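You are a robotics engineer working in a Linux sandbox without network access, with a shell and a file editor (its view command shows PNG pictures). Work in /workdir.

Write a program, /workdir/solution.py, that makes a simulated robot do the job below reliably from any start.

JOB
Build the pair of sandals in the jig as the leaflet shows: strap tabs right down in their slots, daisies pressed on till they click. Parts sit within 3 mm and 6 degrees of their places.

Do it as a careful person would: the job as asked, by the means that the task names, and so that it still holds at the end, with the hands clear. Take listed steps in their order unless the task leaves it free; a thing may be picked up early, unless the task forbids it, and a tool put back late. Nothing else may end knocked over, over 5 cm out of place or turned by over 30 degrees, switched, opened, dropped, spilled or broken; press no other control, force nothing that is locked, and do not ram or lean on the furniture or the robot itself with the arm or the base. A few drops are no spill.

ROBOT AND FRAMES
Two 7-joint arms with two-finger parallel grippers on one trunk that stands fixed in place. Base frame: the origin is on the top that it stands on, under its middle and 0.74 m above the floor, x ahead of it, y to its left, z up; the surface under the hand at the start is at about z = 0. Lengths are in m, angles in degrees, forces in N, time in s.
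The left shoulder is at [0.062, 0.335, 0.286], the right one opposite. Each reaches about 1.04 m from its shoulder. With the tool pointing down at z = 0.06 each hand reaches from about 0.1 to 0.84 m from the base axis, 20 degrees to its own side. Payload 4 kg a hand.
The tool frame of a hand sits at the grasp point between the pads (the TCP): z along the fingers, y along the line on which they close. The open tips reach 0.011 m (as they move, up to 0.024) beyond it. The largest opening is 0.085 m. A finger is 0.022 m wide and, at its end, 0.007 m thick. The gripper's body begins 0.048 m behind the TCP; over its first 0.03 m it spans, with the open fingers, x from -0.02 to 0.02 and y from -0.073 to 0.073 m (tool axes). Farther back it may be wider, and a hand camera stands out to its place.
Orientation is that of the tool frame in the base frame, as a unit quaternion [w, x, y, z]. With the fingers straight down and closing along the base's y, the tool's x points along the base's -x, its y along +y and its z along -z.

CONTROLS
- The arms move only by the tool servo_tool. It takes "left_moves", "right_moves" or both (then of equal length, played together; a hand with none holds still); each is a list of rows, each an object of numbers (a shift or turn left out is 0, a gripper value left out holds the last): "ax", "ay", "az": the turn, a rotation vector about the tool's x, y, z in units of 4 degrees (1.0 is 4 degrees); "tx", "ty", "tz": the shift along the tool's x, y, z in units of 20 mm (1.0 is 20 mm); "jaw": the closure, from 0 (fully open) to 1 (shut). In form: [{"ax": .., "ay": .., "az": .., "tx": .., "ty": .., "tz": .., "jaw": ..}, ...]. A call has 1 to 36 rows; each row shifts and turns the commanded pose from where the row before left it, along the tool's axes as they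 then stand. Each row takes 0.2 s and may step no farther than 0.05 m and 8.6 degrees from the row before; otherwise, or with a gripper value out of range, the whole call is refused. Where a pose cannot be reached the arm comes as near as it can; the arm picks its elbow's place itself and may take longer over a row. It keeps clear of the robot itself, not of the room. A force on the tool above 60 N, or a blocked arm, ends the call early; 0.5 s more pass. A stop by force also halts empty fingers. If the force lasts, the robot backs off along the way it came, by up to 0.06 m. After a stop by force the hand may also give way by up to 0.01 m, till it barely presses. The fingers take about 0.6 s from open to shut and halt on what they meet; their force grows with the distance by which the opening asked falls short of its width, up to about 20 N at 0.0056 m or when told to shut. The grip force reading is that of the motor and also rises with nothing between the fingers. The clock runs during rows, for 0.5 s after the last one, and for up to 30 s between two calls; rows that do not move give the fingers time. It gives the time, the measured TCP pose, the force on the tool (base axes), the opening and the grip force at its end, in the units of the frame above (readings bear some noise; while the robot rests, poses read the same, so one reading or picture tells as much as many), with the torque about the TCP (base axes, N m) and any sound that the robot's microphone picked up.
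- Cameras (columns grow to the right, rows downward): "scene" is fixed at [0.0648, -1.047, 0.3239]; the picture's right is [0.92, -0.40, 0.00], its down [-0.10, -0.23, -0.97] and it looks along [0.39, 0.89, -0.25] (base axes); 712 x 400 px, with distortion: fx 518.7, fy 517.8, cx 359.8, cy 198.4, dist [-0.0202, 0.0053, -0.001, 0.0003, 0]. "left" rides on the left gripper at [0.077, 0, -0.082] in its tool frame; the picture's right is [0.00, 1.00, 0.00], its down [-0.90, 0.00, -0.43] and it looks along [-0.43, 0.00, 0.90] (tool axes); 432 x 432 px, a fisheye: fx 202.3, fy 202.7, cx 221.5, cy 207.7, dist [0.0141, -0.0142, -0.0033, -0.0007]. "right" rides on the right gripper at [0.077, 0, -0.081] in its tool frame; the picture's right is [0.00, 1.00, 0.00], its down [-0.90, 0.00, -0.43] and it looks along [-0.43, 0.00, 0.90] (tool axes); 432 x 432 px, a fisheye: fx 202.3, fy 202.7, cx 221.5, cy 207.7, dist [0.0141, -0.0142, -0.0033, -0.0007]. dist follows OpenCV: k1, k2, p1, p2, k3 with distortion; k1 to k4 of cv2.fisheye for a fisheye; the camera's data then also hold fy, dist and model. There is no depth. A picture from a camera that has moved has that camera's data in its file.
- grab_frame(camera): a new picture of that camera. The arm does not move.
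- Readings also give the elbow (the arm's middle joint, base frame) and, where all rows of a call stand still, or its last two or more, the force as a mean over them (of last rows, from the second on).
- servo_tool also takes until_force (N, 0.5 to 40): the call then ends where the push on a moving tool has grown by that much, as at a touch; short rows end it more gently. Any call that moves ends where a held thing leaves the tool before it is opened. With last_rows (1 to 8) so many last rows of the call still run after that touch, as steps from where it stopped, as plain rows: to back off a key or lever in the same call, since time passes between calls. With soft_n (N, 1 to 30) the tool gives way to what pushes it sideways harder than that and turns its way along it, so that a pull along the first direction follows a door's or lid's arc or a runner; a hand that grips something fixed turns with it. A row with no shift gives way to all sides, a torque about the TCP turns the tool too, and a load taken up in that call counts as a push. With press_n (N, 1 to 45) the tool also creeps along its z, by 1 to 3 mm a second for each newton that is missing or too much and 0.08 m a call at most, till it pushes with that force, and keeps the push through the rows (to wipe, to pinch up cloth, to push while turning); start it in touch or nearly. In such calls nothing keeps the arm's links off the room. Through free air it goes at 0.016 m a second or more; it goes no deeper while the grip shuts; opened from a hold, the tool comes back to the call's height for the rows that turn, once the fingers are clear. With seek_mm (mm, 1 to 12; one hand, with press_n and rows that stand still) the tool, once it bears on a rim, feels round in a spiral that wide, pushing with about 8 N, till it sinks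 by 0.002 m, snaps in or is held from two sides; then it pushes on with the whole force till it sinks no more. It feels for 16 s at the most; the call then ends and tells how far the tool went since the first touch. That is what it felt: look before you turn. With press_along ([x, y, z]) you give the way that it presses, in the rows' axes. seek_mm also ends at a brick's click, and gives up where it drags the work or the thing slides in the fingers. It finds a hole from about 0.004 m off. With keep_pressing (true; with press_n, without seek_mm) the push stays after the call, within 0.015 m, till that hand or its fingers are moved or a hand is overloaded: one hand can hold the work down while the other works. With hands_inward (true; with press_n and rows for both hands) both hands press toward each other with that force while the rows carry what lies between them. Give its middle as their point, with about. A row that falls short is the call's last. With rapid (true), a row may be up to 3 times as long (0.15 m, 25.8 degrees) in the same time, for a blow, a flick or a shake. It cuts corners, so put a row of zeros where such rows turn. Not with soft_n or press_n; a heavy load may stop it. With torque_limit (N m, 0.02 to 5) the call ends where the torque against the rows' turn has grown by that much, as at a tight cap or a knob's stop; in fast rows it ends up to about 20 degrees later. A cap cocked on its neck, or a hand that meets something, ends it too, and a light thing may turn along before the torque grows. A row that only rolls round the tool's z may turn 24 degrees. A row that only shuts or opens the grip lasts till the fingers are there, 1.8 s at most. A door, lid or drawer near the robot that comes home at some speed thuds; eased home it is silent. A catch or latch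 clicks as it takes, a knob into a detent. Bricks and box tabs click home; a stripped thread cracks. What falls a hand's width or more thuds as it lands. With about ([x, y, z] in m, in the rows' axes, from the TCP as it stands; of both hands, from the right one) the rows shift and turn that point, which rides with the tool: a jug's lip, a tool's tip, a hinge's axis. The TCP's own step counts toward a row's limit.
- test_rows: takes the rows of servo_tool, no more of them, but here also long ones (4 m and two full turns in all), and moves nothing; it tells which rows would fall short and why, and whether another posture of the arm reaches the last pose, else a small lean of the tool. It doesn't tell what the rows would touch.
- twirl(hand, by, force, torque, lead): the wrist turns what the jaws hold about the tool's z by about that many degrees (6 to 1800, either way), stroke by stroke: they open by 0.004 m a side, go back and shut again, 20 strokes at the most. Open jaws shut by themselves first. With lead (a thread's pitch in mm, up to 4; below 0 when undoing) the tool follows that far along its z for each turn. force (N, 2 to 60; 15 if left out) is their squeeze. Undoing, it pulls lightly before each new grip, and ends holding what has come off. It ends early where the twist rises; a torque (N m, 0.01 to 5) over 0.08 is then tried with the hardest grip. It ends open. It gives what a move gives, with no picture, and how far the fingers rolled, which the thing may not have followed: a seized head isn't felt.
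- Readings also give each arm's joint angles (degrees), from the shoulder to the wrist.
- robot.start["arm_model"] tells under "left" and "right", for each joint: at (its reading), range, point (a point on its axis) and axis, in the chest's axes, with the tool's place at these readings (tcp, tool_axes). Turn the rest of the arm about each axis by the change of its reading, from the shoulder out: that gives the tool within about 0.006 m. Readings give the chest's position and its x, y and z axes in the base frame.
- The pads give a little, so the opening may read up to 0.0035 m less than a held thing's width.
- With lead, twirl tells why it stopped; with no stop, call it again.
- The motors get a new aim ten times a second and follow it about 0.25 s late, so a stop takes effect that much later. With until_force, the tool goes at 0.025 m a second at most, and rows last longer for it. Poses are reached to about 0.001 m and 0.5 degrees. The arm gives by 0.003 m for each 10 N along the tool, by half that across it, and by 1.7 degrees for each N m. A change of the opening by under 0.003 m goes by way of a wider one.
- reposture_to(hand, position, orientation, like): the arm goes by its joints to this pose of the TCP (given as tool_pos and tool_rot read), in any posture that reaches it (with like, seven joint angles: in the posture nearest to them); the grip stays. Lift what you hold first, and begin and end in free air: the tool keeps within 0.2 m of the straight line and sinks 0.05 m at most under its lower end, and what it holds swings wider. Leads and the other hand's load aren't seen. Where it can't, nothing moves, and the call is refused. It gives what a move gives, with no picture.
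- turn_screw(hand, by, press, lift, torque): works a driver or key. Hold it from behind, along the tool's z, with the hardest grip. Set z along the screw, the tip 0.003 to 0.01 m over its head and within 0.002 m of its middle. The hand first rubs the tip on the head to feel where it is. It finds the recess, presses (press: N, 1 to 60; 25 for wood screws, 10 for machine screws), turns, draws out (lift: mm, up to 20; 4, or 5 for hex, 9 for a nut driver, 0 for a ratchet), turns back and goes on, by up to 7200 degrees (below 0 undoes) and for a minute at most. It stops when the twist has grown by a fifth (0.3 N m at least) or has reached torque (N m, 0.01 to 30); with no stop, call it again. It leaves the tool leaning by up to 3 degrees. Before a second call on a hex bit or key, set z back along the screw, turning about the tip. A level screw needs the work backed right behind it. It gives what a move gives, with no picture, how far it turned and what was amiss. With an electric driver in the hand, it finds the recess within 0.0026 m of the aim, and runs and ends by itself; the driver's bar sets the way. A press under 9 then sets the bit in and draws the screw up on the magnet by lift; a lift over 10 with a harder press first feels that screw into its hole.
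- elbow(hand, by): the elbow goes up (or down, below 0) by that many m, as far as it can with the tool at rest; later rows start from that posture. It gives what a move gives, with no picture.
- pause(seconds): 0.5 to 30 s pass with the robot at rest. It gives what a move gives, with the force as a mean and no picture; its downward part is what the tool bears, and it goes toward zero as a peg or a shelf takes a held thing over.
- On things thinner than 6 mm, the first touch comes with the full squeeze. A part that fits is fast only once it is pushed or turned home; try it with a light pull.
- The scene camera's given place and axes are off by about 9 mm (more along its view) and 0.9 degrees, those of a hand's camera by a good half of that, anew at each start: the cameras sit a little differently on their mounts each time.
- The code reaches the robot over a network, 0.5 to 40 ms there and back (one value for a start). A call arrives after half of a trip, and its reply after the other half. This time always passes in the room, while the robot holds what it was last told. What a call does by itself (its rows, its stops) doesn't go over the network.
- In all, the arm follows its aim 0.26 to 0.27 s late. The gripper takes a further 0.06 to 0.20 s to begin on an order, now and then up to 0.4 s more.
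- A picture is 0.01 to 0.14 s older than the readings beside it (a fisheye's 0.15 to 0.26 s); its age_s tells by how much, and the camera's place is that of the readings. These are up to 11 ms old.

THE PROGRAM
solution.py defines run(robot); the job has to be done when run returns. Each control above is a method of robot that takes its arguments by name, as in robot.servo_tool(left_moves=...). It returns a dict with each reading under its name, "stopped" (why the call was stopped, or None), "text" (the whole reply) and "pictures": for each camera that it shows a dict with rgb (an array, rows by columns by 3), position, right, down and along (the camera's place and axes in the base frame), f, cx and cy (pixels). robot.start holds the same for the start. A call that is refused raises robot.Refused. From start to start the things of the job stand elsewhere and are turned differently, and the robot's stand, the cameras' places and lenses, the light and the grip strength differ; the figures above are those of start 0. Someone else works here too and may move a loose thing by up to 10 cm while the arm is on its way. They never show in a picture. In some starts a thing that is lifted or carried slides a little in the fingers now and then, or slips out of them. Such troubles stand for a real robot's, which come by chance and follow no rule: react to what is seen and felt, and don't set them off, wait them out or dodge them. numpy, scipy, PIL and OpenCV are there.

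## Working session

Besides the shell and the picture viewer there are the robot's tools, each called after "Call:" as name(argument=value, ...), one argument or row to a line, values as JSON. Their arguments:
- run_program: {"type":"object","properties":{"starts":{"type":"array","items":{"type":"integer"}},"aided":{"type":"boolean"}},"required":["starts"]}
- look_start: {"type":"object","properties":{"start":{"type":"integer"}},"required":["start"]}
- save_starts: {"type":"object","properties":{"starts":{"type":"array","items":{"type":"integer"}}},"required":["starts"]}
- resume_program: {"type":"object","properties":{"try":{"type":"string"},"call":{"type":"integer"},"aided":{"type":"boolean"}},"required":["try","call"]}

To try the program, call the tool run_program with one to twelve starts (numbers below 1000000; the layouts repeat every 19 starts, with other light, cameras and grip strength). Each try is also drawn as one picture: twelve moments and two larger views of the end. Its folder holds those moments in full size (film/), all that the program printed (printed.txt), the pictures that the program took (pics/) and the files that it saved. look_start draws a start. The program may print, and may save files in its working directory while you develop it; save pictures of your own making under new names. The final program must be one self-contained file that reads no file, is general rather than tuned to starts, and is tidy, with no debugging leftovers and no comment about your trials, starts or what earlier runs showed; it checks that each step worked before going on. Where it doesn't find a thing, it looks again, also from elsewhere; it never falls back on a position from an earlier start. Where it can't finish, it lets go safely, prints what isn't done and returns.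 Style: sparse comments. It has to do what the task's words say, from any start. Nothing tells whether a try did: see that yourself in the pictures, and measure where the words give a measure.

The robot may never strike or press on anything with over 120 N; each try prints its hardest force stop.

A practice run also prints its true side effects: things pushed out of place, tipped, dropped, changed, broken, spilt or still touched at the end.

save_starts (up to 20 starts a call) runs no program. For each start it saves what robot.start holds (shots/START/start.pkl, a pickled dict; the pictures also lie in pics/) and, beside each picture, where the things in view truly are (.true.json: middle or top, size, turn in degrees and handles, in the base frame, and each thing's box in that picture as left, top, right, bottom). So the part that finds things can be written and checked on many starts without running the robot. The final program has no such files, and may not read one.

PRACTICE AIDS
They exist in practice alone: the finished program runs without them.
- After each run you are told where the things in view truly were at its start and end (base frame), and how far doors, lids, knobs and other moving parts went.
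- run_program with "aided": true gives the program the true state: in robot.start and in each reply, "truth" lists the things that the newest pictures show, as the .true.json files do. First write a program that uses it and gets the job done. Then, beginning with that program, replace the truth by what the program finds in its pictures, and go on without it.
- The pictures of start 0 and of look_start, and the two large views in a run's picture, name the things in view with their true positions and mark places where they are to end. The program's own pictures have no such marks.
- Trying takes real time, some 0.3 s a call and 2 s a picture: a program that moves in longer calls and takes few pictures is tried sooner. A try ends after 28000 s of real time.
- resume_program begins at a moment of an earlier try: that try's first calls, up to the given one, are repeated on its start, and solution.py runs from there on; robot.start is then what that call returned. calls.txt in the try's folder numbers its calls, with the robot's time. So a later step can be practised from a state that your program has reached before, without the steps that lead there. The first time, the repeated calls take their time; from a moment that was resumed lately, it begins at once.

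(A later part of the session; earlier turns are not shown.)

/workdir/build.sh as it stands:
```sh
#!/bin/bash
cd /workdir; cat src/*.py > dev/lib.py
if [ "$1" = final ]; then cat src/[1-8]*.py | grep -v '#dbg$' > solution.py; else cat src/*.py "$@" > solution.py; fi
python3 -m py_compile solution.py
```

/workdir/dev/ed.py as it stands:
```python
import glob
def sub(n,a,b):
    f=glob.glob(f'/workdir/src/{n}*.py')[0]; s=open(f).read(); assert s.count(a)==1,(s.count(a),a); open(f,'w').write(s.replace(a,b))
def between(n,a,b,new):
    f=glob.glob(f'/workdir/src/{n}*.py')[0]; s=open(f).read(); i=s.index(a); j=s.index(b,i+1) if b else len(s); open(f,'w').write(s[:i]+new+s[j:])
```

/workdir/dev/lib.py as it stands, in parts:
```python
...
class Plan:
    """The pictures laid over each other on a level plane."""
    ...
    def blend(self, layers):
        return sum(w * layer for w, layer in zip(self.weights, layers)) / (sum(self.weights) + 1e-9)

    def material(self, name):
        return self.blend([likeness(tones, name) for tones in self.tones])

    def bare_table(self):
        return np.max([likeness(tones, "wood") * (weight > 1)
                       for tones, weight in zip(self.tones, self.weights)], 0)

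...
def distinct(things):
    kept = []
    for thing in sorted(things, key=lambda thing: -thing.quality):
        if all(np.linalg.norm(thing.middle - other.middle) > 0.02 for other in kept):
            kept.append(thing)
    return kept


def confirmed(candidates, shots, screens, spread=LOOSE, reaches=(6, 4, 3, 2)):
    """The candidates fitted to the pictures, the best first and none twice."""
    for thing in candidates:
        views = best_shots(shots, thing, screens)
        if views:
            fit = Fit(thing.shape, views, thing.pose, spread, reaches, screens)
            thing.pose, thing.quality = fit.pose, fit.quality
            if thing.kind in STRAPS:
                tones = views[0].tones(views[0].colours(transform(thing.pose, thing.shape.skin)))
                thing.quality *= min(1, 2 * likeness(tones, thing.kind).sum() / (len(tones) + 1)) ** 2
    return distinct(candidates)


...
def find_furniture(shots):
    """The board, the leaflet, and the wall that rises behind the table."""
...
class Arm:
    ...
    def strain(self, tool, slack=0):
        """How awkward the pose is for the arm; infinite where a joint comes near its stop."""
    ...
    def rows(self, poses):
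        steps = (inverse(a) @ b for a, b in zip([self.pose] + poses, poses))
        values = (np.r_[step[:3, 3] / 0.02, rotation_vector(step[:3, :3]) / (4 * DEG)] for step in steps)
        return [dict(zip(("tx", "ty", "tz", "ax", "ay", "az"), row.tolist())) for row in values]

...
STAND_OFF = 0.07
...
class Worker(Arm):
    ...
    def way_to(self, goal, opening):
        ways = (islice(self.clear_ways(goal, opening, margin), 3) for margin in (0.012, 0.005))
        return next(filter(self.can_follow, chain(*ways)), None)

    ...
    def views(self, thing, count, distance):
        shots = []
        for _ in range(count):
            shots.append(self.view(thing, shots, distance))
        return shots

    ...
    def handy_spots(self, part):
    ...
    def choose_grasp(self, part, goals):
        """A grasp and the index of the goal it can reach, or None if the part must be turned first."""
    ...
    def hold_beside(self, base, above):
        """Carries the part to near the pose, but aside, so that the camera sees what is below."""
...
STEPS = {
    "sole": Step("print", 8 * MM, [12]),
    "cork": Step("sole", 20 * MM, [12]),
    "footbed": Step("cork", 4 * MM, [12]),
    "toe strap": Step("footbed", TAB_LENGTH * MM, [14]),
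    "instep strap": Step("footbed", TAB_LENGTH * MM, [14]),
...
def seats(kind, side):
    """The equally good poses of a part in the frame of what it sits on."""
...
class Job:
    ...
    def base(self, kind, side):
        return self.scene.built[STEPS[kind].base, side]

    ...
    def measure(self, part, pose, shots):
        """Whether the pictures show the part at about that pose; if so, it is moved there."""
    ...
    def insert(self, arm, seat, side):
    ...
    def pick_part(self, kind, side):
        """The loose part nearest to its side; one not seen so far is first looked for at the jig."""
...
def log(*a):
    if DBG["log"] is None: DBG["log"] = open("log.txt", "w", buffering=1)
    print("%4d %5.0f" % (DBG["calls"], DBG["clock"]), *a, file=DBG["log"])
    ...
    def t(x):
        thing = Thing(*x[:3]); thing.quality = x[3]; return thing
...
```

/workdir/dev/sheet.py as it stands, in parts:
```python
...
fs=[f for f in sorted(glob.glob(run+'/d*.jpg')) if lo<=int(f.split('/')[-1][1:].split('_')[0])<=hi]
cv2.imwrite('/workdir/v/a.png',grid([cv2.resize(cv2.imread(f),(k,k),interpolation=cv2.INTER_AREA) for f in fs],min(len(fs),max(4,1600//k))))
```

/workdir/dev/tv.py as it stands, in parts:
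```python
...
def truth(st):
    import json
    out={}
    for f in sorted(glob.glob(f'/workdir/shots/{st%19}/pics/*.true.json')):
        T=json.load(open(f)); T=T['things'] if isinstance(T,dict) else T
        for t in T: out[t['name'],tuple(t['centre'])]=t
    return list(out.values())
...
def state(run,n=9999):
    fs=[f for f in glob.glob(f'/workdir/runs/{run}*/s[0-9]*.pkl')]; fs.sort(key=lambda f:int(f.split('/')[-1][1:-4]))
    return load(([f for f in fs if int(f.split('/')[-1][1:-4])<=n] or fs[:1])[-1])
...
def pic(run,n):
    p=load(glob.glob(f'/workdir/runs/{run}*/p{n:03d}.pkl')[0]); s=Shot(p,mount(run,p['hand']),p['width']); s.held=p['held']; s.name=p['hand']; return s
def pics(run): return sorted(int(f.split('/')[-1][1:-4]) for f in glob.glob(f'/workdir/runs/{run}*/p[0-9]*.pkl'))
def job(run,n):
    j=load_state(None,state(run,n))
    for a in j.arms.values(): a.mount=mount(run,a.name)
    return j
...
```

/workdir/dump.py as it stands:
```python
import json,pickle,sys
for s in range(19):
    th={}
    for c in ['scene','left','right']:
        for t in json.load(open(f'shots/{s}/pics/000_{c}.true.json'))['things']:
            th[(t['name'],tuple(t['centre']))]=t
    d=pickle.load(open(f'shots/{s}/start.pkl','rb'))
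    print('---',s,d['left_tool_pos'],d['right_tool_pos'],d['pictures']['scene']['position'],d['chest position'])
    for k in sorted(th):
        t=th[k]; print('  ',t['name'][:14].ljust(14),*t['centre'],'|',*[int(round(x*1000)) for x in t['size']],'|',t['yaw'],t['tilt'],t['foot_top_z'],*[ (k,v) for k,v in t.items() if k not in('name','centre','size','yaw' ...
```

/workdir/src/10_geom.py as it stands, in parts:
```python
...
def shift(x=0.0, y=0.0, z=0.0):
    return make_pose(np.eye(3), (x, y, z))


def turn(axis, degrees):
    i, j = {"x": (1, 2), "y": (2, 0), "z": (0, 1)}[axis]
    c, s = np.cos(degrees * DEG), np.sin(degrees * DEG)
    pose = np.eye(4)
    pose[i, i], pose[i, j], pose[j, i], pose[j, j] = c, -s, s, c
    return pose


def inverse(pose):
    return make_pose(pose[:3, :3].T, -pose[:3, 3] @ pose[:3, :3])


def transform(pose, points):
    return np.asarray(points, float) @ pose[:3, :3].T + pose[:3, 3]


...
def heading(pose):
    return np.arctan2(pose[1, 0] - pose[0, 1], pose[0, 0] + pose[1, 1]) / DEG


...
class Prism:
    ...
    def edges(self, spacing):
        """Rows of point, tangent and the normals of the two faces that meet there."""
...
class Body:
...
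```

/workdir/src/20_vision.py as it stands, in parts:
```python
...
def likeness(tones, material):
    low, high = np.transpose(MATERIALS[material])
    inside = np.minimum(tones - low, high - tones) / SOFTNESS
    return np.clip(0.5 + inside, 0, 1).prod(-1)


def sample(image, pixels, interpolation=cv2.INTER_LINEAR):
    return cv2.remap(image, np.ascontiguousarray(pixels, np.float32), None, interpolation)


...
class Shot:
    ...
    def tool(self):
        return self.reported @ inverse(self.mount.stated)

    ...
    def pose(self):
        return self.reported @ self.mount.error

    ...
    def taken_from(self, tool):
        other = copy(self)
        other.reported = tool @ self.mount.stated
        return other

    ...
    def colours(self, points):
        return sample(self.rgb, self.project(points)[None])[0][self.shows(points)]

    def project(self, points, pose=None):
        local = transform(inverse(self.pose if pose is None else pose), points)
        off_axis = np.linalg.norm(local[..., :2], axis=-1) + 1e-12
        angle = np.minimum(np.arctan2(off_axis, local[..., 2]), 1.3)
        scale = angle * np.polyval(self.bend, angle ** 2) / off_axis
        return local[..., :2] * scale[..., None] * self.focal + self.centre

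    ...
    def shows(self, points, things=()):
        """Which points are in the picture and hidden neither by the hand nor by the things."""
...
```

```bash
cd /workdir && python3 - <<'E'
import sys;sys.path.insert(0,'dev')
from ed import *
between('30','                tones = views[0].tones','    return distinct(candidates)','''                thing.quality *= strap_colour_match(thing, views)
''')
sub('30','def confirmed(','''def strap_colour_match(strap, shots):
    """From 0 to 1: the toe strap is deep red, the instep strap pink."""
    points = transform(strap.pose, strap.shape.skin)
    tones = np.vstack([np.zeros(3)] + [shot.tones(shot.colours(points)) for shot in shots])
    deeper = np.percentile(tones[:, 0] - 0.25 * tones[:, 2], 65) - 0.86
    match = np.clip(0.75 + deeper / (0.3 if strap.kind == "toe strap" else -0.3), 0, 1)
    return match * min(1, 2 * likeness(tones, "strap").mean()) ** 2


def confirmed(''')
E
./build.sh; cat > /tmp/t.py <<'E'
import sys;sys.path.insert(0,'/workdir/dev')
from tv import *
for run,n,a,kind,side,g in (('015_start39',360,1,'instep strap',1,None),('015_start38',506,-1,'instep strap',-1,None),('015_start38',528,-1,'instep strap',-1,shift(.248,-.324,.0195)@turn('z',20)@turn('y',90)),('015_start40',564,-1,'daisy',-1,None),('015_start50',416,1,'toe strap',-1,None),('015_start50',453,1,'toe strap',-1,shift(.303,.15,.024))):
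    j=job(run,n); arm=j.arms[a]; part=j.pick_part(kind,side); arm.partner.pose=arm.partner.rest
    sh=[pic(run,k) for k in [k for k in pics(run) if k<=n][-2:]]
    j.measure(part,part.pose if g is None else g,sh); arm.pose=sh[-1].tool; t=time.time()
    g,i=arm.choose_grasp(part,[j.base(kind,side).pose@s for s in seats(kind,side)]); t1=time.time()
    arm.can_follow=lambda w:True; w=arm.way_to(part.pose@g.tool@shift(z=-STAND_OFF),.085)
    print('  ',np.array(arm.handy_spots(part))[:,:2].tolist().__repr__()[:0],w and len(w),'%.1f %.1f'%(t1-t,time.time()-t1))
for run,n,a,kind,side in (('015_start38',235,-1,'cork',-1),('015_start50',79,1,'sole',1),('015_start50',193,-1,'cork',1),('015_start47',100,1,'sole',1),('015_start47',330,1,'toe strap',1),('015_start47',450,1,'instep strap',1),('015_start47',620,-1,'daisy',-1)):
    j=job(run,n); arm=j.arms[a]; part=j.pick_part(kind,side); arm.partner.pose=arm.partner.rest
    arm.shot=[s for s in (pic(run,k) for k in pics(run) if n-12<k<=n) if s.held][-1] if n!=100 else [s for s in (pic(run,k) for k in pics(run) if k<110) if s.held][-1]
    arm.held,arm.grip,arm.opening=part,arm.shot.held[2],arm.shot.opening; base=j.base(kind,side)
    above=min((shift(z=STEPS[kind].depth+.022)@base.pose@s for s in seats(kind,side)),key=lambda p:arm.strain(p@arm.grip))
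    arm.travel=lambda T:print(run,kind,(inverse(above@arm.grip)@T)[:3,3],arm.strain(T,.5),arm.shot.taken_from(T).shows(transform(base.pose, base.shape.edges[0].rows[::3, 0]),[Body(part.shape,T@inverse(arm.grip))]).mean()); arm.hold_beside(base,above)
E
python3 /tmp/t.py
```

```text
locate instep strap [652.2 223.7 61.3] yaw -118.1 lean 175.2 d [-0.6 -0.4 -0.6  0.1  1.7  0.9] q 0.69
grasp cost 9.6 tilt 46->45 open 70 None
    28 0.3 0.4
locate instep strap [496.2 -499.4 10.4] yaw 20.7 lean 89.3 d [  -0.2   -0.4   -5.4 -166.1  -60.5    4.3] q 0.76
grasp cost 8.7 tilt 1->0 open 70 None
    4 0.3 0.0
locate instep strap [247.9 -324.1 19.5] yaw 19.7 lean 89.4 d [-0.1 -0.1 -0.   0.3 -0.5 -0.4] q 0.76
grasp cost 1.5 tilt 44->45 open 70 None
    8 0.2 0.1
locate daisy [426.4 -323.5 8.2] yaw 44.3 lean 0.0 d [-0.3  0.7 -0.6  2.3  0.5  0.3] q 0.84
grasp cost 2.2 tilt 0->0 open 46 2
    5 0.2 0.0
locate toe strap [535.3 227.1 14.2] yaw 50.5 lean 89.1 d [-0.  -0.6 -0.4 -1.  -1.1 -0.5] q 0.75
grasp cost 8.7 tilt 14->15 open 81 None
    6 0.5 0.1
locate toe strap [302.8 150.3 23.7] yaw 39.5 lean 90.7 d [ -0.2   0.3  -0.3 -31.5  86.1  30.6] q 0.77
grasp cost 1.9 tilt 31->60 open 81 None
    12 0.5 0.1
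015_start38 cork [-0.03 -0.08  0.  ] 0.02682105360589747 0.7254901960784313
015_start50 sole [ 0.    0.09 -0.  ] 0.47629181089092604 0.8064516129032258
015_start50 cork [-0.03 -0.09 -0.  ] 0.026120956080608854 0.6666666666666666
015_start47 sole [-0.03  0.08 -0.  ] 0.05041626682028861 0.9516129032258065
015_start47 toe strap [-0.03  0.    0.  ] 0.020160431683940435 0.7115384615384616Traceback (most recent call last):
  File "/tmp/t.py", line 12, in <module>
    arm.shot=[s for s in (pic(run,k) for k in pics(run) if n-12<k<=n) if s.held][-1] if n!=100 else [s for s in (pic(run,k) for k in pics(run) if k<110) if s.held][-1]
             ~~~~~~~~~~~~~~~~~~~~~~~~~~~~~~~~~~~~~~~~~~~~~~~~~~~~~~~~~~~~~~~~~~~^^^^
IndexError: list index out of range
```

```bash
cd /workdir && ./build.sh
tail -3 solution.py
```

```text
    for s, a in job.arms.items(): a.partner = job.arms[-s]
    return job
np.set_printoptions(suppress=True, linewidth=200)
```

Call:
run_program(
  starts=[76,77,78,79],
)

```text
start 76: the program ran to its end; ended at 611 s after 436 calls; force stops 0; side effects: none; picture: runs/017_start76/film.png
truly, at the start (base frame, m): sandal jig middle [0.286, -0.11, 0.019], turned -90.0 degrees; left rubber sole middle [0.28, 0.228, 0.023], turned 98.0 degrees; left cork platform middle [0.294, 0.074, 0.017], turned -90.0 degrees; left footbed middle [0.28, 0.338, 0.014], turned -91.0 degrees; toe strap middle [0.521, 0.297, 0.026], turned 75.0 degrees; instep strap middle [0.541, 0.153, 0.031], turned 75.0 degrees; right rubber sole middle [0.294, -0.294, 0.023], turned -90.0 degrees; right cork platform middle [0.303, -0.553, 0.017], turned -99.0 degrees; right footbed middle [0.223, -0.402, 0.014], turned -89.0 degrees; toe strap middle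 [0.455, -0.378, 0.035], turned 142.0 degrees; instep strap middle [0.525, -0.489, 0.01], turned 110.0 degrees; daisy middle [0.456, 0.169, 0.014], turned 64.0 degrees; daisy middle [0.447, -0.056, 0.014], turned -49.0 degrees; sandal leaflet middle [0.594, -0.11, 0.133], turned -90.0 degrees; sandal board middle [0.324, -0.11, 0.013], turned -90.0 degrees
truly, at the end (base frame, m): sandal jig middle [0.286, -0.11, 0.019], turned -90.0 degrees; left rubber sole middle [0.289, -0.055, 0.035], turned -90.0 degrees; left cork platform middle [0.289, -0.055, 0.037], turned -90.0 degrees; left footbed middle [0.289, -0.055, 0.05], turned -90.0 degrees; toe strap middle [0.329, -0.054, 0.066], turned 90.0 degrees; instep strap middle [0.328, 0.382, 0.01], turned 89.0 degrees; right rubber sole middle [0.289, -0.166, 0.035], turned -90.0 degrees; right cork platform middle [0.29, -0.166, 0.037], turned -90.0 degrees; right footbed middle [0.29, -0.166, 0.05], turned -90.0 degrees; toe strap middle [0.33, -0.167, 0.066], turned 90.0 degrees; instep strap middle [0.525, -0.489, 0.01], turned 110.0 degrees; daisy middle [0.456, 0.169, 0.014], turned 64.0 degrees; daisy middle [0.447, -0.056, 0.014], turned -49.0 degrees
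Stopped: the right hand cannot get at the instep strap. Not done: left instep strap, right instep strap, left daisy, right daisy.

start 77: the program ran to its end; ended at 592 s after 408 calls; force stops 0; side effects: none; picture: runs/017_start77/film.png
truly, at the start (base frame, m): sandal jig middle [0.336, -0.01, 0.019], turned -90.0 degrees; left rubber sole middle [0.344, 0.279, 0.023], turned -90.0 degrees; left cork platform middle [0.344, 0.174, 0.017], turned -90.0 degrees; left footbed middle [0.336, 0.436, 0.014], turned 71.0 degrees; toe strap middle [0.601, 0.358, 0.026], turned 94.0 degrees; instep strap middle [0.657, 0.222, 0.031], turned 168.0 degrees; right rubber sole middle [0.344, -0.194, 0.023], turned -90.0 degrees; right cork platform middle [0.311, -0.463, 0.017], turned -135.0 degrees; right footbed middle [0.344, -0.299, 0.014], turned -90.0 degrees; toe strap middle [0.509, -0.23, 0.037], turned -90.0 degrees; instep strap middle [0.594, -0.386, 0.031], turned -47.0 degrees; daisy middle [0.515, 0.027, 0.014], turned -111.0 degrees; daisy middle [0.619, -0.279, 0.005], turned -74.0 degrees; sandal leaflet middle [0.644, -0.01, 0.133], turned -90.0 degrees; sandal board middle [0.374, -0.01, 0.013], turned -90.0 degrees
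truly, at the end (base frame, m): sandal jig middle [0.336, -0.01, 0.019], turned -90.0 degrees; left rubber sole middle [0.339, 0.046, 0.035], turned -90.0 degrees; left cork platform middle [0.338, 0.046, 0.037], turned -90.0 degrees; left footbed middle [0.338, 0.046, 0.05], turned -90.0 degrees; toe strap middle [0.378, 0.047, 0.066], turned 91.0 degrees; instep strap middle [0.657, 0.222, 0.031], turned 168.0 degrees; right rubber sole middle [0.34, -0.065, 0.035], turned -90.0 degrees; right cork platform middle [0.34, -0.065, 0.037], turned -90.0 degrees; right footbed middle [0.34, -0.066, 0.05], turned -90.0 degrees; toe strap middle [0.38, -0.066, 0.066], turned -90.0 degrees; instep strap middle [0.594, -0.386, 0.031], turned -47.0 degrees; daisy middle [0.515, 0.027, 0.014], turned -111.0 degrees; daisy middle [0.619, -0.279, 0.005], turned -74.0 degrees
Stopped: the right hand cannot get at the instep strap. Not done: left instep strap, right instep strap, left daisy, right daisy.

start 78: the program ran to its end; ended at 562 s after 454 calls; force stops 0; side effects: none; picture: runs/017_start78/film.png
truly, at the start (base frame, m): sandal jig middle [0.286, -0.11, 0.019], turned -90.0 degrees; left rubber sole middle [0.294, 0.179, 0.023], turned -90.0 degrees; left cork platform middle [0.294, 0.074, 0.017], turned -90.0 degrees; left footbed middle [0.27, 0.333, 0.014], turned 109.0 degrees; toe strap middle [0.511, 0.262, 0.026], turned 78.0 degrees; instep strap middle [0.459, 0.11, 0.042], turned -90.0 degrees; right rubber sole middle [0.294, -0.294, 0.023], turned -90.0 degrees; right cork platform middle [0.388, -0.57, 0.016], turned -73.0 degrees; right footbed middle [0.224, -0.398, 0.014], turned 89.0 degrees; toe strap middle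 [0.511, -0.369, 0.03], turned -136.0 degrees; instep strap middle [0.366, -0.432, 0.04], turned 162.0 degrees; daisy middle [0.461, -0.043, 0.014], turned 140.0 degrees; daisy middle [0.426, -0.324, 0.014], turned 89.0 degrees; sandal board middle [0.324, -0.11, 0.013], turned -90.0 degrees; sandal leaflet middle [0.594, -0.11, 0.133], turned -90.0 degrees
truly, at the end (base frame, m): sandal jig middle [0.286, -0.11, 0.019], turned -90.0 degrees; left rubber sole middle [0.289, -0.055, 0.035], turned -90.0 degrees; left cork platform middle [0.289, -0.055, 0.037], turned -89.0 degrees; left footbed middle [0.289, -0.055, 0.05], turned -89.0 degrees; toe strap middle [0.511, 0.262, 0.026], turned 78.0 degrees; instep strap middle [0.459, 0.11, 0.042], turned -90.0 degrees; right rubber sole middle [0.289, -0.165, 0.035], turned -90.0 degrees; right cork platform middle [0.289, -0.164, 0.037], turned -90.0 degrees; right footbed middle [0.245, -0.47, 0.014], turned 89.0 degrees; toe strap middle [0.511, -0.369, 0.03], turned -136.0 degrees; instep strap middle [0.366, -0.432, 0.04], turned 162.0 degrees; daisy middle [0.461, -0.043, 0.014], turned 140.0 degrees; daisy middle [0.426, -0.324, 0.014], turned 89.0 degrees
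Stopped: the footbed does not stay in its place. Not done: right footbed, left toe strap, right toe strap, left instep strap, right instep strap, left daisy, right daisy.

start 79: the program ran to its end; ended at 1040 s after 703 calls; force stops 0; side effects: none; picture: runs/017_start79/film.png
truly, at the start (base frame, m): sandal jig middle [0.336, -0.06, 0.019], turned -90.0 degrees; left rubber sole middle [0.344, 0.229, 0.023], turned -90.0 degrees; left cork platform middle [0.344, 0.124, 0.017], turned -90.0 degrees; left footbed middle [0.352, 0.414, 0.012], turned -28.0 degrees; toe strap middle [0.508, 0.395, 0.03], turned 86.0 degrees; instep strap middle [0.488, 0.202, 0.04], turned -130.0 degrees; right rubber sole middle [0.344, -0.244, 0.023], turned -90.0 degrees; right cork platform middle [0.394, -0.519, 0.016], turned -26.0 degrees; right footbed middle [0.248, -0.408, 0.014], turned -3.0 degrees; toe strap middle [0.496, -0.198, 0.035], turned 132.0 degrees; instep strap middle [0.572, -0.428, 0.01], turned -91.0 degrees; daisy middle [0.579, 0.248, 0.005], turned -158.0 degrees; daisy middle [0.683, -0.388, 0.005], turned -159.0 degrees; sandal leaflet middle [0.647, -0.033, 0.133], turned -90.0 degrees; sandal board middle [0.374, -0.06, 0.013], turned -90.0 degrees
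truly, at the end (base frame, m): sandal jig middle [0.336, -0.06, 0.019], turned -90.0 degrees; left rubber sole middle [0.339, -0.004, 0.035], turned -90.0 degrees; left cork platform middle [0.339, -0.003, 0.037], turned -90.0 degrees; left footbed middle [0.34, -0.003, 0.05], turned -90.0 degrees; toe strap middle [0.379, -0.002, 0.066], turned 90.0 degrees; instep strap middle [0.327, 0.001, 0.071], turned -90.0 degrees; right rubber sole middle [0.34, -0.116, 0.035], turned -90.0 degrees; right cork platform middle [0.339, -0.116, 0.037], turned -90.0 degrees; right footbed middle [0.34, -0.116, 0.05], turned -90.0 degrees; toe strap middle [0.379, -0.117, 0.066], turned 90.0 degrees; instep strap middle [0.328, -0.121, 0.071], turned -90.0 degrees; daisy middle [0.379, -0.002, 0.092], turned 90.0 degrees; daisy middle [0.683, -0.388, 0.005], turned -159.0 degrees
Stopped: the daisy is not to be found. Not done: right daisy.
```

```bash
cd /workdir; ./S 017 30; cat > I <<'E'
#!/bin/bash
for d in /workdir/runs/$1*; do echo "## $d"; grep -E "=====|   at |RETRY|seated" $d/log.txt | tr -s ' ' | awk '/=====/{printf "\n%s%s ",$4,$NF; n=0; next} / at /{s=$0; sub(/.* at \[ ?/,"",s); split(s,v," "); printf "(%s %s %s) ",v[1],v[2],v[3]; next} /RETRY/{printf "RETRY "} /seated/{s=$0; sub(/.* d \[ ?/,"",s); split(s,v," "); printf "-> %s %s %s q%s ",v[1],v[2],v[3],$NF}'; echo; done
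E
chmod +x I; ./I 017
```

```text
## 017_start76 L0 436 611 clicks 0 Stopped: the right hand cannot get at the instep strap. Not done: left instep strap, right instep strap, left daisy, right daisy.
   119 corkL unwind; 193 footL unwind; 252 footR grip q0.47; 320 toeR base q0.47; 344 instL regrasp 30->30; 363 instL unwind; 370 instL locate q0.01; 376 instL SETBACK the left hand cannot get at the instep strap; 380 instL unwind; 387 instL SETBACK the left hand cannot get at the instep strap; 391 instL unwind; 400 instL SETBACK the right hand cannot get at the instep strap; 409 instL SETBACK the left hand cannot get at the instep strap; 413 instL unwind; 420 instL SETBACK the left hand cannot get at the instep strap; 424 instL unwind; 433 instL SETBACK the right hand cannot get at the instep strap
## 017_start77 L1 408 592 clicks 0 Stopped: the right hand cannot get at the instep strap. Not done: left instep strap, right instep strap, left daisy, right daisy.
   205 footL grip q0.43; 209 footL grip q0.49; 239 footR stopped in row 8: the held thing left the tool; 239 footR SETBACK the footbed slipped out of the fingers; 246 footR locate q0.05; 359 instL regrasp 30->60; 362 instL unwind; 363 instL SETBACK the left hand has no clear way; 369 instL SETBACK the left hand cannot get at the instep strap; 378 instL SETBACK the right hand cannot get at the instep strap; 386 instL SETBACK the left hand cannot get at the instep strap; 390 instL unwind; 397 instL SETBACK the left hand cannot get at the instep strap; 406 instL SETBACK the right hand cannot get at the instep strap
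## 017_start78 L2 454 562 clicks 0  does not stay in its place. Not done: right footbed, left toe strap, right toe strap, left instep strap, right instep strap, left daisy, right daisy.
   119 corkL unwind; 193 footL unwind; 237 footR regrasp 10->10; 259 footR regrasp 10->10; 281 footR regrasp 10->10; 303 footR regrasp 10->10; 325 footR regrasp 10->10; 347 footR regrasp 10->10; 369 footR regrasp 10->10; 391 footR regrasp 10->10; 413 footR regrasp 10->10; 435 footR regrasp 10->10
## 017_start79 L3 703 1040 clicks 1 Stopped: the daisy is not to be found. Not done: right daisy.
   237 footR SETBACK the fingers did not close on the footbed; 241 footR unwind; 248 footR locate q0.12; 254 footR regrasp 30->30; 314 toeL unwind; 420 instR locate q0.04; 435 instR regrasp 2->0; 457 instR regrasp 31->60; 460 instR unwind; 480 instR unwind; 561 daisR SETBACK the fingers cannot get round the daisy; 572 daisR SETBACK the fingers cannot get round the daisy; 581 daisR unwind; 610 daisR unwind; 617 daisR unwind; 625 daisR unwind; 629 daisR SETBACK the daisy is not to be found; 639 daisR SETBACK the fingers cannot get round the daisy; 650 daisR SETBACK the fingers cannot get round the daisy; 684 daisR unwind; 691 daisR unwind; 699 daisR unwind; 703 daisR SETBACK the daisy is not to be found
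## /workdir/runs/017_start76

sole1 (0.1 -0.4 0.2) (0.2 -0.4 -0.1) -> -0.1 0.1 -0.4 q0.80 
sole-1 (-1.4 -0. -0.2) (-1.4 0.1 -0.3) -> -0.3 0.6 0.3 q0.88 
cork1 (0.7 -0.3 0.2) (0.7 -0.3 0.1) -> 0.3 -0.2 0.1 q0.88 
cork-1 (-0.7 -0.7 2.1) (-0.9 -0.2 0.3) -> 0.4 -0.4 0.5 q0.87 
footbed1 (0.5 0. -0.1) (0.5 -0.1 -0.2) -> -0.1 -0.3 0.3 q0.83 
footbed-1 (-0.9 -0.1 0.2) (-0.6 0. -0.1) -> 0.8 0.4 0.3 q0.85 
toe1 (0.8 -0.5 1.1) (1.1 -0.8 1.) -> 0.2 -0.8 0.3 q0.91 
toe-1 (-1.4 0.6 0.6) (-1. 0.8 0.1) -> -0.1 -0.5 0.1 q0.83 
instep1 
## /workdir/runs/017_start77

sole1 (-1.3 0.1 -0.5) (-1.3 -0.1 -0.5) -> -0.4 0.5 -1. q0.88 
sole-1 (0.4 -0.1 -0.) (0.5 0. 0.1) -> -0.3 0.3 -0.3 q0.90 
cork1 (-0.8 -0.2 0.2) (-0.7 -0.3 0.1) -> -0.4 0.1 0.4 q0.84 
cork-1 (0. 0.5 0.4) (0.1 0.6 0.3) -> -0.3 0.8 0.2 q0.85 
footbed1 (0.3 -0.6 0.) (0.3 -0.7 0.) -> 0.4 -1.3 0.1 q0.88 
footbed-1 (2.2 -0.5 0.3) (2.3 -0.3 0.2) -> 2. -0.7 -0.4 q0.89 
toe1 (-1. 0. 0.7) (-0.8 -0.1 0.4) -> -0.5 0. 1. q0.87 
toe-1 (0.5 0.5 1.5) (0.8 1. 1.) -> -0.8 0.9 0.7 q0.89 
instep1 
## /workdir/runs/017_start78

sole1 (-0.1 -1.3 -0.6) (-0.1 -1.4 -0.6) -> 0.3 -0.1 -0.2 q0.90 
sole-1 (0.8 1.2 -0.9) (0.9 1.2 -1.1) -> 0.5 0.8 -0.2 q0.89 
cork1 (0.1 -1.4 -0.2) (0.2 -1.5 -0.2) -> 0.3 -0.2 0.2 q0.87 
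cork-1 (1.1 0.9 0.) (1.1 0.9 -0.1) -> 0.5 0.1 -0.7 q0.88 
footbed1 (0.8 -0.5 -0.) (0.9 -0.5 -0.) -> -0.4 -0.2 0. q0.88 
footbed-1 
## /workdir/runs/017_start79

sole1 (0.6 -0.3 -0.1) (0.6 -0.5 -0.4) -> -0.5 0.5 -0.1 q0.88 
sole-1 (-0.7 0.4 -0.5) (-0.7 0.4 -0.5) -> -0.1 0.4 -0. q0.87 
cork1 (0.3 0.1 0.2) (0.3 -0. 0.3) -> -0.1 1. 0.6 q0.86 
cork-1 (-0.6 0.5 0.1) (-0.5 0.6 0.1) -> 0.6 0.3 0.5 q0.85 
footbed1 (0.9 -1.8 -0.2) (1. -1.8 -0.3) -> 0.8 -0.2 0.2 q0.89 
footbed-1 (-0.7 0.9 -0.1) (-0.6 0.9 -0.) -> 0.2 0.8 0.6 q0.91 
toe1 (1. -0.9 1.2) (0.8 -1. 0.4) -> -0.7 0.3 0.5 q0.87 
toe-1 (-0.7 0.3 0.9) (-0.4 0.4 0.8) -> -0.6 0.4 0.7 q0.90 
instep1 (0.7 -1.3 -0.1) (0.8 -1.4 -0.1) -> -0.3 -0.2 0.3 q0.82 
instep-1 (-0.4 0.3 0.4) (-0.3 0.4 0.4) -> 0.1 0.1 0.3 q0.88 
daisy1 -> 0.3 0.1 0.5 q0.67 
daisy-1 
```

```bash
cd /workdir && R(){ awk -v a=$2 -v b=$3 '$1>=a && $1<=b' runs/$1/log.txt | tr -s ' ' | cut -c1-170; }; R 017_start76 344 364; ./L 017_start76 370 388; echo; ./L 017_start77 355 398; echo; ./L 017_start79 550 557;  R 017_start79 558 562; ./L 017_start79 563 630
```

```text
 344 466 locate instep strap [540.1 153.5 0.7] yaw 165.4 lean 0.4 d [-0.2 -0.2 1.5 -0.7 -0.5 0.9] q 0.75
 344 466 grasp cost 1.4 tilt 30->30 open 70 None
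 346 471 . left 15 err 1.2 0.4 [496. 164.5 108.1] F [0.7 0.7 0.2] J [ 41 27 22 130 39 -8 -49] w 69.9 
 347 471 hover instep strap [540.8 153.0 0.6] yaw 164.4 lean 0.7 d [ 0.7 -0.4 -0. -0.1 -0.4 -1. ] q 0.72
 348 474 . left 4 {'until_force': 5} err 2.4 0.7 [526.1 156.4 57.5] F [-0.5 -0.2 0.1] J [ 41 38 24 127 36 -16 -48] w 69.9 
 349 475 . left 3 {'until_force': 5} err 1.0 0.4 [528.4 156.2 48.1] F [-0.4 0.5 0.2] J [ 41 40 26 127 36 -19 -46] w 69.9 
 350 477 . left 2 err 0.1 0.2 [528.3 156.2 48.1] F [0.1 0.6 0.3] J [ 41 40 26 127 36 -19 -46] w 52.6 
 350 477 width 0.0526 0.05221342614461812 off -0.5 -0.9
 351 479 . left 5 err 0.6 0.0 [528.6 156.7 72.9] F [ 0.5 -0.4 -0.2] J [ 39 35 22 127 38 -14 -47] w 52.6 
 352 479 grip [ 1.7 -0.2 0.8 0.1 0.9 -0.2] q 0.81
 353 479 grip [-0.2 -0.1 0.2 -0. -0.1 -0. ] q 0.81
 355 482 . left 10 err 0.9 0.1 [434.3 334.6 77.9] F [ 0. -0.7 -1. ] J [-11 29 14 138 89 -33 -30] w 52.6 
 356 482 grip [ 0.6 0.1 0.2 0.3 0.3 -0.3] q 0.73
 357 483 . left 4 err 0.5 0.6 [434.3 334.3 63.2] F [-0.3 0. -1. ] J [-10 32 14 138 84 -33 -26] w 52.6 
 358 484 . left 7 {'until_force': 2.5} err 3.9 0.2 [435. 335.2 57.8] F [-0.4 0.5 -0.2] J [-11 33 14 138 83 -33 -23] w 52.6 stopped in row 5: touch
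 359 486 . left 2 err 0.0 0.0 [435. 335.2 57.8] F [-0.4 1.1 0.3] J [-11 33 14 138 83 -33 -23] w 63.0 
 360 487 . left 6 err 1.0 0.0 [409.6 356.6 118.4] F [-0.1 -0.3 0.7] J [-14 21 18 137 108 -35 -44] w 63.0 
 361 492 . left 5 {'until_force': 10} err 1.1 0.0 [409.7 356.1 219. ] F [-0.3 -0.1 0. ] J [ -2 5 28 129 137 -46 -79] w 63.0 
 362 493 . left 3 err 0.1 0.0 [409.6 356.1 218.9] F [ 0. -0.4 0.9] J [ -2 5 28 129 137 -46 -79] w 63.0 
 363 501 . left UNWIND err 0.3 0.3 [419.9 356.4 220. ] F [ 0.4 -1.1 0.2] J [ -5 13 0 109 0 58 0] w 63.0 
 364 502 . left 2 err 0.1 0.0 [419.9 356.4 219.9] F [ 0. -0.3 -0.3] J [ -5 13 0 109 0 58 0] w 63.0 
 370 507 locate instep strap [391.1 321.0 75.7] yaw -129.4 lean 113.3 d [-54.3 -5.5 65.8 -89.2 81.9 56.8] q 0.01
 370 507 sightings [('[297.0 382.3 9.9] yaw 178.6 lean 89.6', '0.74')]
 376 514 locate instep strap [297.1 382.0 10.2] yaw -0.9 lean 89.3 d [ 0.1 -0.3 0.3 -178.8 3.1 -1.6] q 0.78
 376 514 SETBACK the left hand cannot get at the instep strap
 380 522 . left UNWIND err 0.6 0.0 [420.3 306.2 219.5] F [ 0.3 -0.8 -0.2] w 85.3 
 387 528 locate instep strap [297.3 382.2 10.5] yaw 178.7 lean 89.2 d [ 0.2 0.3 0.3 178.8 -3. 2.3] q 0.79
 387 528 SETBACK the left hand cannot get at the instep strap

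 359 497 locate instep strap [657.8 222.1 62.0] yaw 38.6 lean 179.7 d [-1.1 -0.8 0.3 -0.1 0.6 1.5] q 0.73
 359 497 grasp cost 10.1 tilt 30->60 open 70 None
 362 511 . left UNWIND err 0.6 0.2 [419.5 224.2 220.3] F [0.6 0. 0.1] w 85.2 
 363 512 SETBACK the left hand has no clear way
 369 518 locate instep strap [658.4 222.4 63.5] yaw -55.0 lean 178.6 d [ 0.7 0.3 1.4 -0.1 1.2 -0.1] q 0.66
 369 518 SETBACK the left hand cannot get at the instep strap
 378 536 locate instep strap [656.7 222.2 61.3] yaw -97.8 lean 177.1 d [-1.7 -0.2 -2.1 -0.2 -4.2 -0.9] q 0.78
 378 536 SETBACK the right hand cannot get at the instep strap
 386 550 locate instep strap [657.9 222.5 63.1] yaw 3.6 lean 179.1 d [ 1.2 0.3 1.8 -0.1 3.5 0.8] q 0.69
 386 550 SETBACK the left hand cannot get at the instep strap
 390 561 . left UNWIND err 0.6 0.3 [420.2 257.2 220.1] F [-0.9 0.6 0.4] w 85.2 
 397 568 locate instep strap [658.0 222.5 62.6] yaw -62.8 lean 178.8 d [ 0.1 0. -0.5 0.4 0.5 -0.1] q 0.68
 397 568 SETBACK the left hand cannot get at the instep strap

 557 795 locate daisy [683.1 -387.9 -0.3] yaw 20.4 lean 0.0 d [-0. -0.3 0.1 -0.2 2.1 -0.2] q 0.85
 557 795 grasp cost 0.1 tilt 0->0 open 45 3
 559 798 . right 8 err 1.0 0.3 [ 683. -387.5 93.8] F [-3.7 -1.6 0.8] J [ 9 56 33 62 -30 70 -70] w 45.2 
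 560 798 hover daisy [683.1 -388.0 -0.3] yaw 20.4 lean 0.1 d [ 0. -0.1 0. 0.1 0. 0. ] q 0.88
 561 799 . right 4 {'until_force': 5} err 58.6 0.2 [ 682.8 -387. 93.4] F [-0.8 0.2 -1.1] J [ 9 56 33 62 -30 69 -70] w 45.2 stopped in row 1: touch
 561 799 SETBACK the fingers cannot get round the daisy
 562 801 . right 6 err 0.6 0.2 [ 682.4 -387.1 163.9] F [-0.4 1. -0.3] J [ 8 52 34 57 -27 78 -72] w 45.2 
 568 807 locate daisy [683.2 -387.8 -0.5] yaw 20.7 lean 0.0 d [ 0. 0.2 -0.2 -0.1 -0. 0.2] q 0.85
 568 807 grasp cost 0.1 tilt 0->0 open 45 3
 571 810 hover daisy [683.1 -388.0 -0.5] yaw 20.8 lean 0.1 d [-0.1 -0.2 0. 0.1 0. 0.1] q 0.89
 572 814 . right 4 {'until_force': 5} err 2.2 0.6 [ 683.4 -387.9 37. ] F [0. 0.7 1.1] w 45.1 stopped in row 4: touch
 572 814 SETBACK the fingers cannot get round the daisy
 581 828 . left UNWIND err 0.4 0.2 [420. 158.9 219.8] F [-0.4 -0.1 -0.5] w 85.1 
 599 847 sightings [('[683.9 -387.3 -1.5] yaw 20.6 lean 3.5', '0.94'), ('[676.8 -389.9 22.7] yaw 21.3 lean 9.2', '0.48'), ('[671.7 -392.5 43.2] yaw 19.0 lean 15.6', '0.41'), ('[361.8 -56.6 88.3] yaw 50.5 lean 164.5', '0.
 610 877 . left UNWIND err 0.4 0.2 [420.3 137.9 220. ] F [ 0.2 -0.4 0.8] w 85.1 
 617 887 . right UNWIND err 0.2 0.2 [ 419.8 -522.2 220. ] F [ 0.4 0.7 -0.1] w 85.2 
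 625 895 . right UNWIND err 0.3 0.2 [ 419.9 -260.2 219.8] F [-0.3 0.4 0.4] w 85.2 
 627 896 sightings [('[683.0 -387.7 -0.3] yaw 20.8 lean 1.4', '0.89'), ('[651.7 -363.0 71.6] yaw 22.8 lean 15.4', '0.37'), ('[632.0 -431.1 73.7] yaw 11.8 lean 14.4', '0.29'), ('[559.1 -129.9 57.7] yaw 147.1 lean 169.4', 
 629 917 SETBACK the daisy is not to be found
```

```bash
cd /workdir && cat > dev/raw.py <<'E'
# raw.py RUN:CALL[:k] ... -> v/a.png
import sys;sys.path.insert(0,'/workdir/dev')
from tv import *
ims=[]
for a in sys.argv[1:]:
    run,n,*k=a.split(':')
    for m in [m for m in pics(run) if m<=int(n)][-int((k or [1])[0]):]:
        im=pic(run,m).rgb[:330,:,::-1].astype(np.uint8).copy(); cv2.putText(im,f'{run[-3:]}:{m}',(2,14),0,.5,(0,255,255)); ims.append(im)
while len(ims)>4 and len(ims)%4: ims.append(0*ims[0])
cv2.imwrite('/workdir/v/a.png',np.vstack([np.hstack(ims[i:i+4]) for i in range(0,len(ims),4)]))
E
python3 dev/raw.py 017_start76:357 017_start76:376:2 017_start77:369 017_start79:557:2 017_start79:560 017_start79:571
```

```text
(no output)
```

View /workdir/v/a.png

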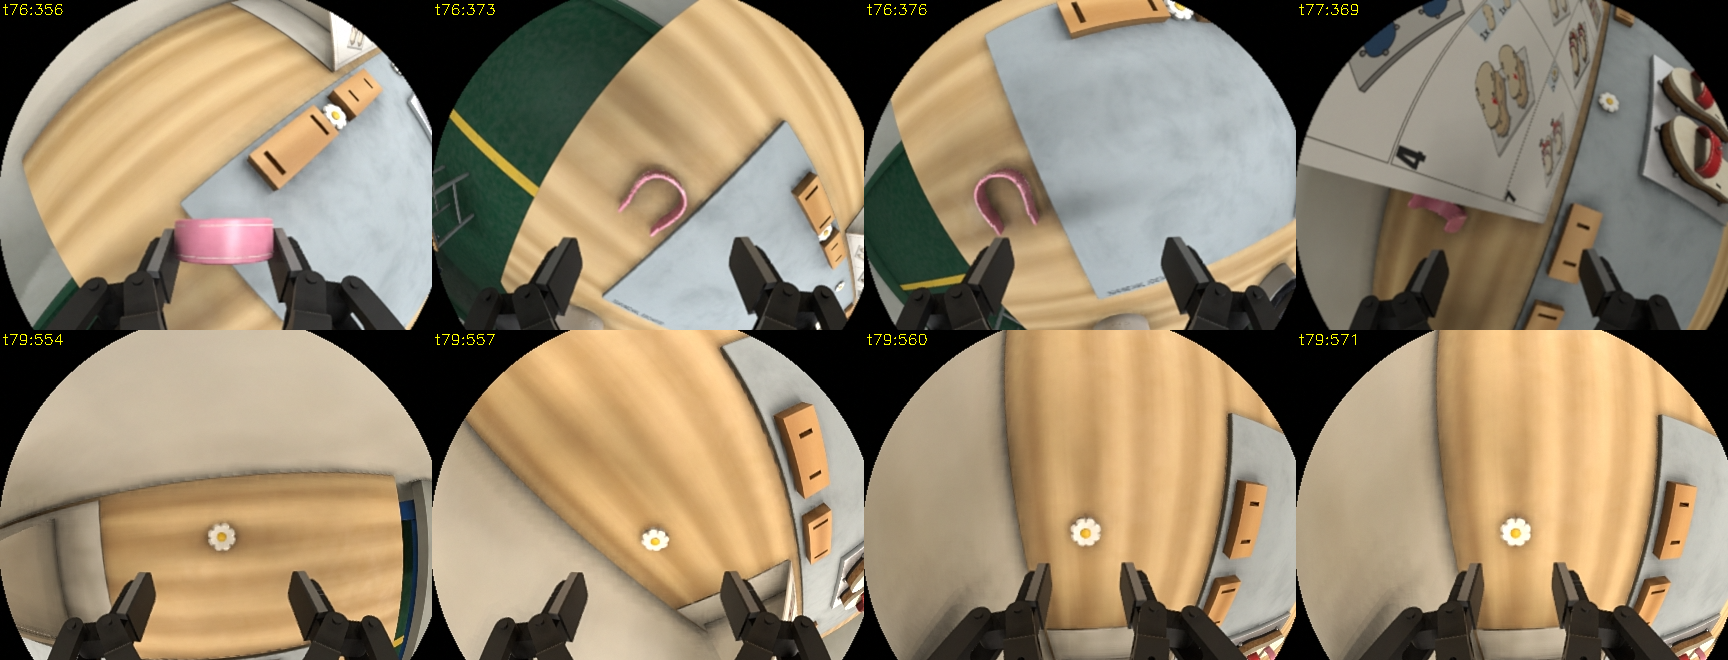

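```bash
cd /workdir && cat > dev/furn.py <<'E'
import sys;sys.path.insert(0,'/workdir/dev')
from tv import *
def survey_shots(run):
    S=state(run,0); return S,[pic(run,n) for n in pics(run) if n<=S['calls']]
if __name__=='__main__':
  for d in sorted(sum((glob.glob(f'/workdir/runs/{p}*') for p in sys.argv[2:]),[])):
    run=d.split('/')[-1]; S,shots=survey_shots(run); T={t['name']:t for t in truth(int(run[9:]))}
    b,l,w=[t.pose for t in find_furniture(shots)] if sys.argv[1]=='new' else (S['board'][1],S['leaflet'][1],S['fixtures'][1][1])
    B,L=T['sandal board'],T['sandal leaflet']
    print(run,'L%d'%(int(run[9:])%19),'board',((b[:2,3]-B['centre'][:2])*1e3).round(),'%.1f'%(heading(b)-B['yaw']-90),'leaflet',((l[:2,3]-L['centre'][:2])*1e3).round(),'%.0f'%(heading(l)-L['yaw']-90),'edge %.0f'%((w[0,3]-B['centre'][0])*1e3))
E
python3 dev/furn.py old 013 015 017; python3 dump.py | head -0; python3 - <<'E'
import sys;sys.path.insert(0,'/workdir/dev')
from tv import *
for s in range(19):
    T={t['name']:t for t in truth(s)}; print(s,*[(T[k]['centre'][:2],T[k]['yaw']) for k in ('sandal board','sandal leaflet','sandal jig')])
E
```

```text
013_start26 L7 board [-0.  2.] 0.1 leaflet [13.  2.] 0 edge 372
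013_start40 L2 board [-28.   0.] -0.8 leaflet [-141.   15.] -12 edge 174
015_start38 L0 board [-0. 36.] 0.2 leaflet [1. 0.] 0 edge 375
015_start39 L1 board [1. 1.] 0.1 leaflet [ 1. -0.] 0 edge 376
015_start40 L2 board [0. 1.] 0.1 leaflet [1. 2.] 0 edge 375
015_start47 L9 board [1. 0.] 0.2 leaflet [1. 0.] 0 edge 376
015_start50 L12 board [ 1. -1.] 0.2 leaflet [1. 0.] 0 edge 376
017_start76 L0 board [ 1. 36.] 0.0 leaflet [1. 0.] 0 edge 376
017_start77 L1 board [1. 1.] 0.1 leaflet [-2. -0.] 0 edge 376
017_start78 L2 board [-0.  0.] 0.1 leaflet [-1.  2.] -1 edge 375
017_start79 L3 board [ 0. -0.] 0.0 leaflet [-2.  1.] 0 edge 378
0 ([0.324, -0.11], -90.0) ([0.594, -0.11], -90.0) ([0.286, -0.11], -90.0)
1 ([0.374, -0.01], -90.0) ([0.644, -0.01], -90.0) ([0.336, -0.01], -90.0)
2 ([0.324, -0.11], -90.0) ([0.594, -0.11], -90.0) ([0.286, -0.11], -90.0)
3 ([0.374, -0.06], -90.0) ([0.647, -0.033], -90.0) ([0.336, -0.06], -90.0)
4 ([0.374, -0.01], -90.0) ([0.644, -0.01], -90.0) ([0.336, -0.01], -90.0)
5 ([0.374, -0.16], -90.0) ([0.644, -0.16], -90.0) ([0.336, -0.16], -90.0)
6 ([0.374, -0.21], -90.0) ([0.649, -0.208], -91.0) ([0.336, -0.21], -90.0)
7 ([0.374, -0.11], -90.0) ([0.644, -0.11], -90.0) ([0.336, -0.11], -90.0)
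8 ([0.324, -0.16], -90.0) ([0.594, -0.16], -90.0) ([0.286, -0.16], -90.0)
9 ([0.374, -0.11], -90.0) ([0.644, -0.11], -90.0) ([0.336, -0.11], -90.0)
10 ([0.374, -0.21], -90.0) ([0.644, -0.21], -90.0) ([0.336, -0.21], -90.0)
11 ([0.374, -0.21], -90.0) ([0.644, -0.21], -90.0) ([0.336, -0.21], -90.0)
12 ([0.324, -0.11], -90.0) ([0.594, -0.11], -90.0) ([0.241, -0.097], 88.0)
13 ([0.374, -0.16], -90.0) ([0.648, -0.186], -91.0) ([0.294, -0.149], -1.0)
14 ([0.374, -0.16], -90.0) ([0.644, -0.16], -90.0) ([0.336, -0.16], -90.0)
15 ([0.374, -0.01], -90.0) ([0.644, -0.01], -90.0) ([0.336, -0.01], -90.0)
16 ([0.374, -0.16], -90.0) ([0.644, -0.16], -90.0) ([0.336, -0.16], -90.0)
17 ([0.324, -0.11], -90.0) ([0.601, -0.066], -89.0) ([0.286, -0.11], -90.0)
18 ([0.374, -0.01], -90.0) ([0.644, -0.01], -90.0) ([0.336, -0.01], -90.0)Traceback (most recent call last):
  File "/workdir/dump.py", line 10, in <module>
    t=th[k]; print('  ',t['name'][:14].ljust(14),*t['centre'],'|',*[int(round(x*1000)) for x in t['size']],'|',t['yaw'],t['tilt'],t['foot_top_z'],*[ (k,v) for k,v in t.items() if k not in('name','centre','size','yaw','tilt','foot_top_z','box')])
             ~~~~~^^^^^^^^^^^^^^^^^^^^^^^^^^^^^^^^^^^^^^^^^^^^^^^^^^^^^^^^^^^^^^^^^^^^^^^^^^^^^^^^^^^^^^^^^^^^^^^^^^^^^^^^^^^^^^^^^^^^^^^^^^^^^^^^^^^^^^^^^^^^^^^^^^^^^^^^^^^^^^^^^^^^^^^^^^^^^^^^^^^^^^^^^^^^^^^^^^^^^^^^^^^^^^^^^^^^^^^^^^^^^^^^^^^
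BrokenPipeError: [Errno 32] Broken pipe
```

```bash
cd /workdir && cat > /tmp/t.py <<'E'
import sys;sys.path.insert(0,'/workdir/dev')
from furn import *
rows=[]
for run in ('017_start76','013_start40','013_start26'):
    S,shots=survey_shots(run); p=Plan(shots,0)
    rgb=np.stack([p.blend([sample(s.rgb,s.project(p.points))[...,c] for s in shots]) for c in (2,1,0)],-1)
    m=np.stack([p.material('board'),p.material('wood'),p.bare_table()],-1)*255
    rows.append(np.hstack([x[320:40:-1,680:40:-1] for x in (rgb,m)]))
cv2.imwrite('v/a.png',np.vstack(rows).astype(np.uint8))
E
python3 /tmp/t.py
```

```text
(no output)
```

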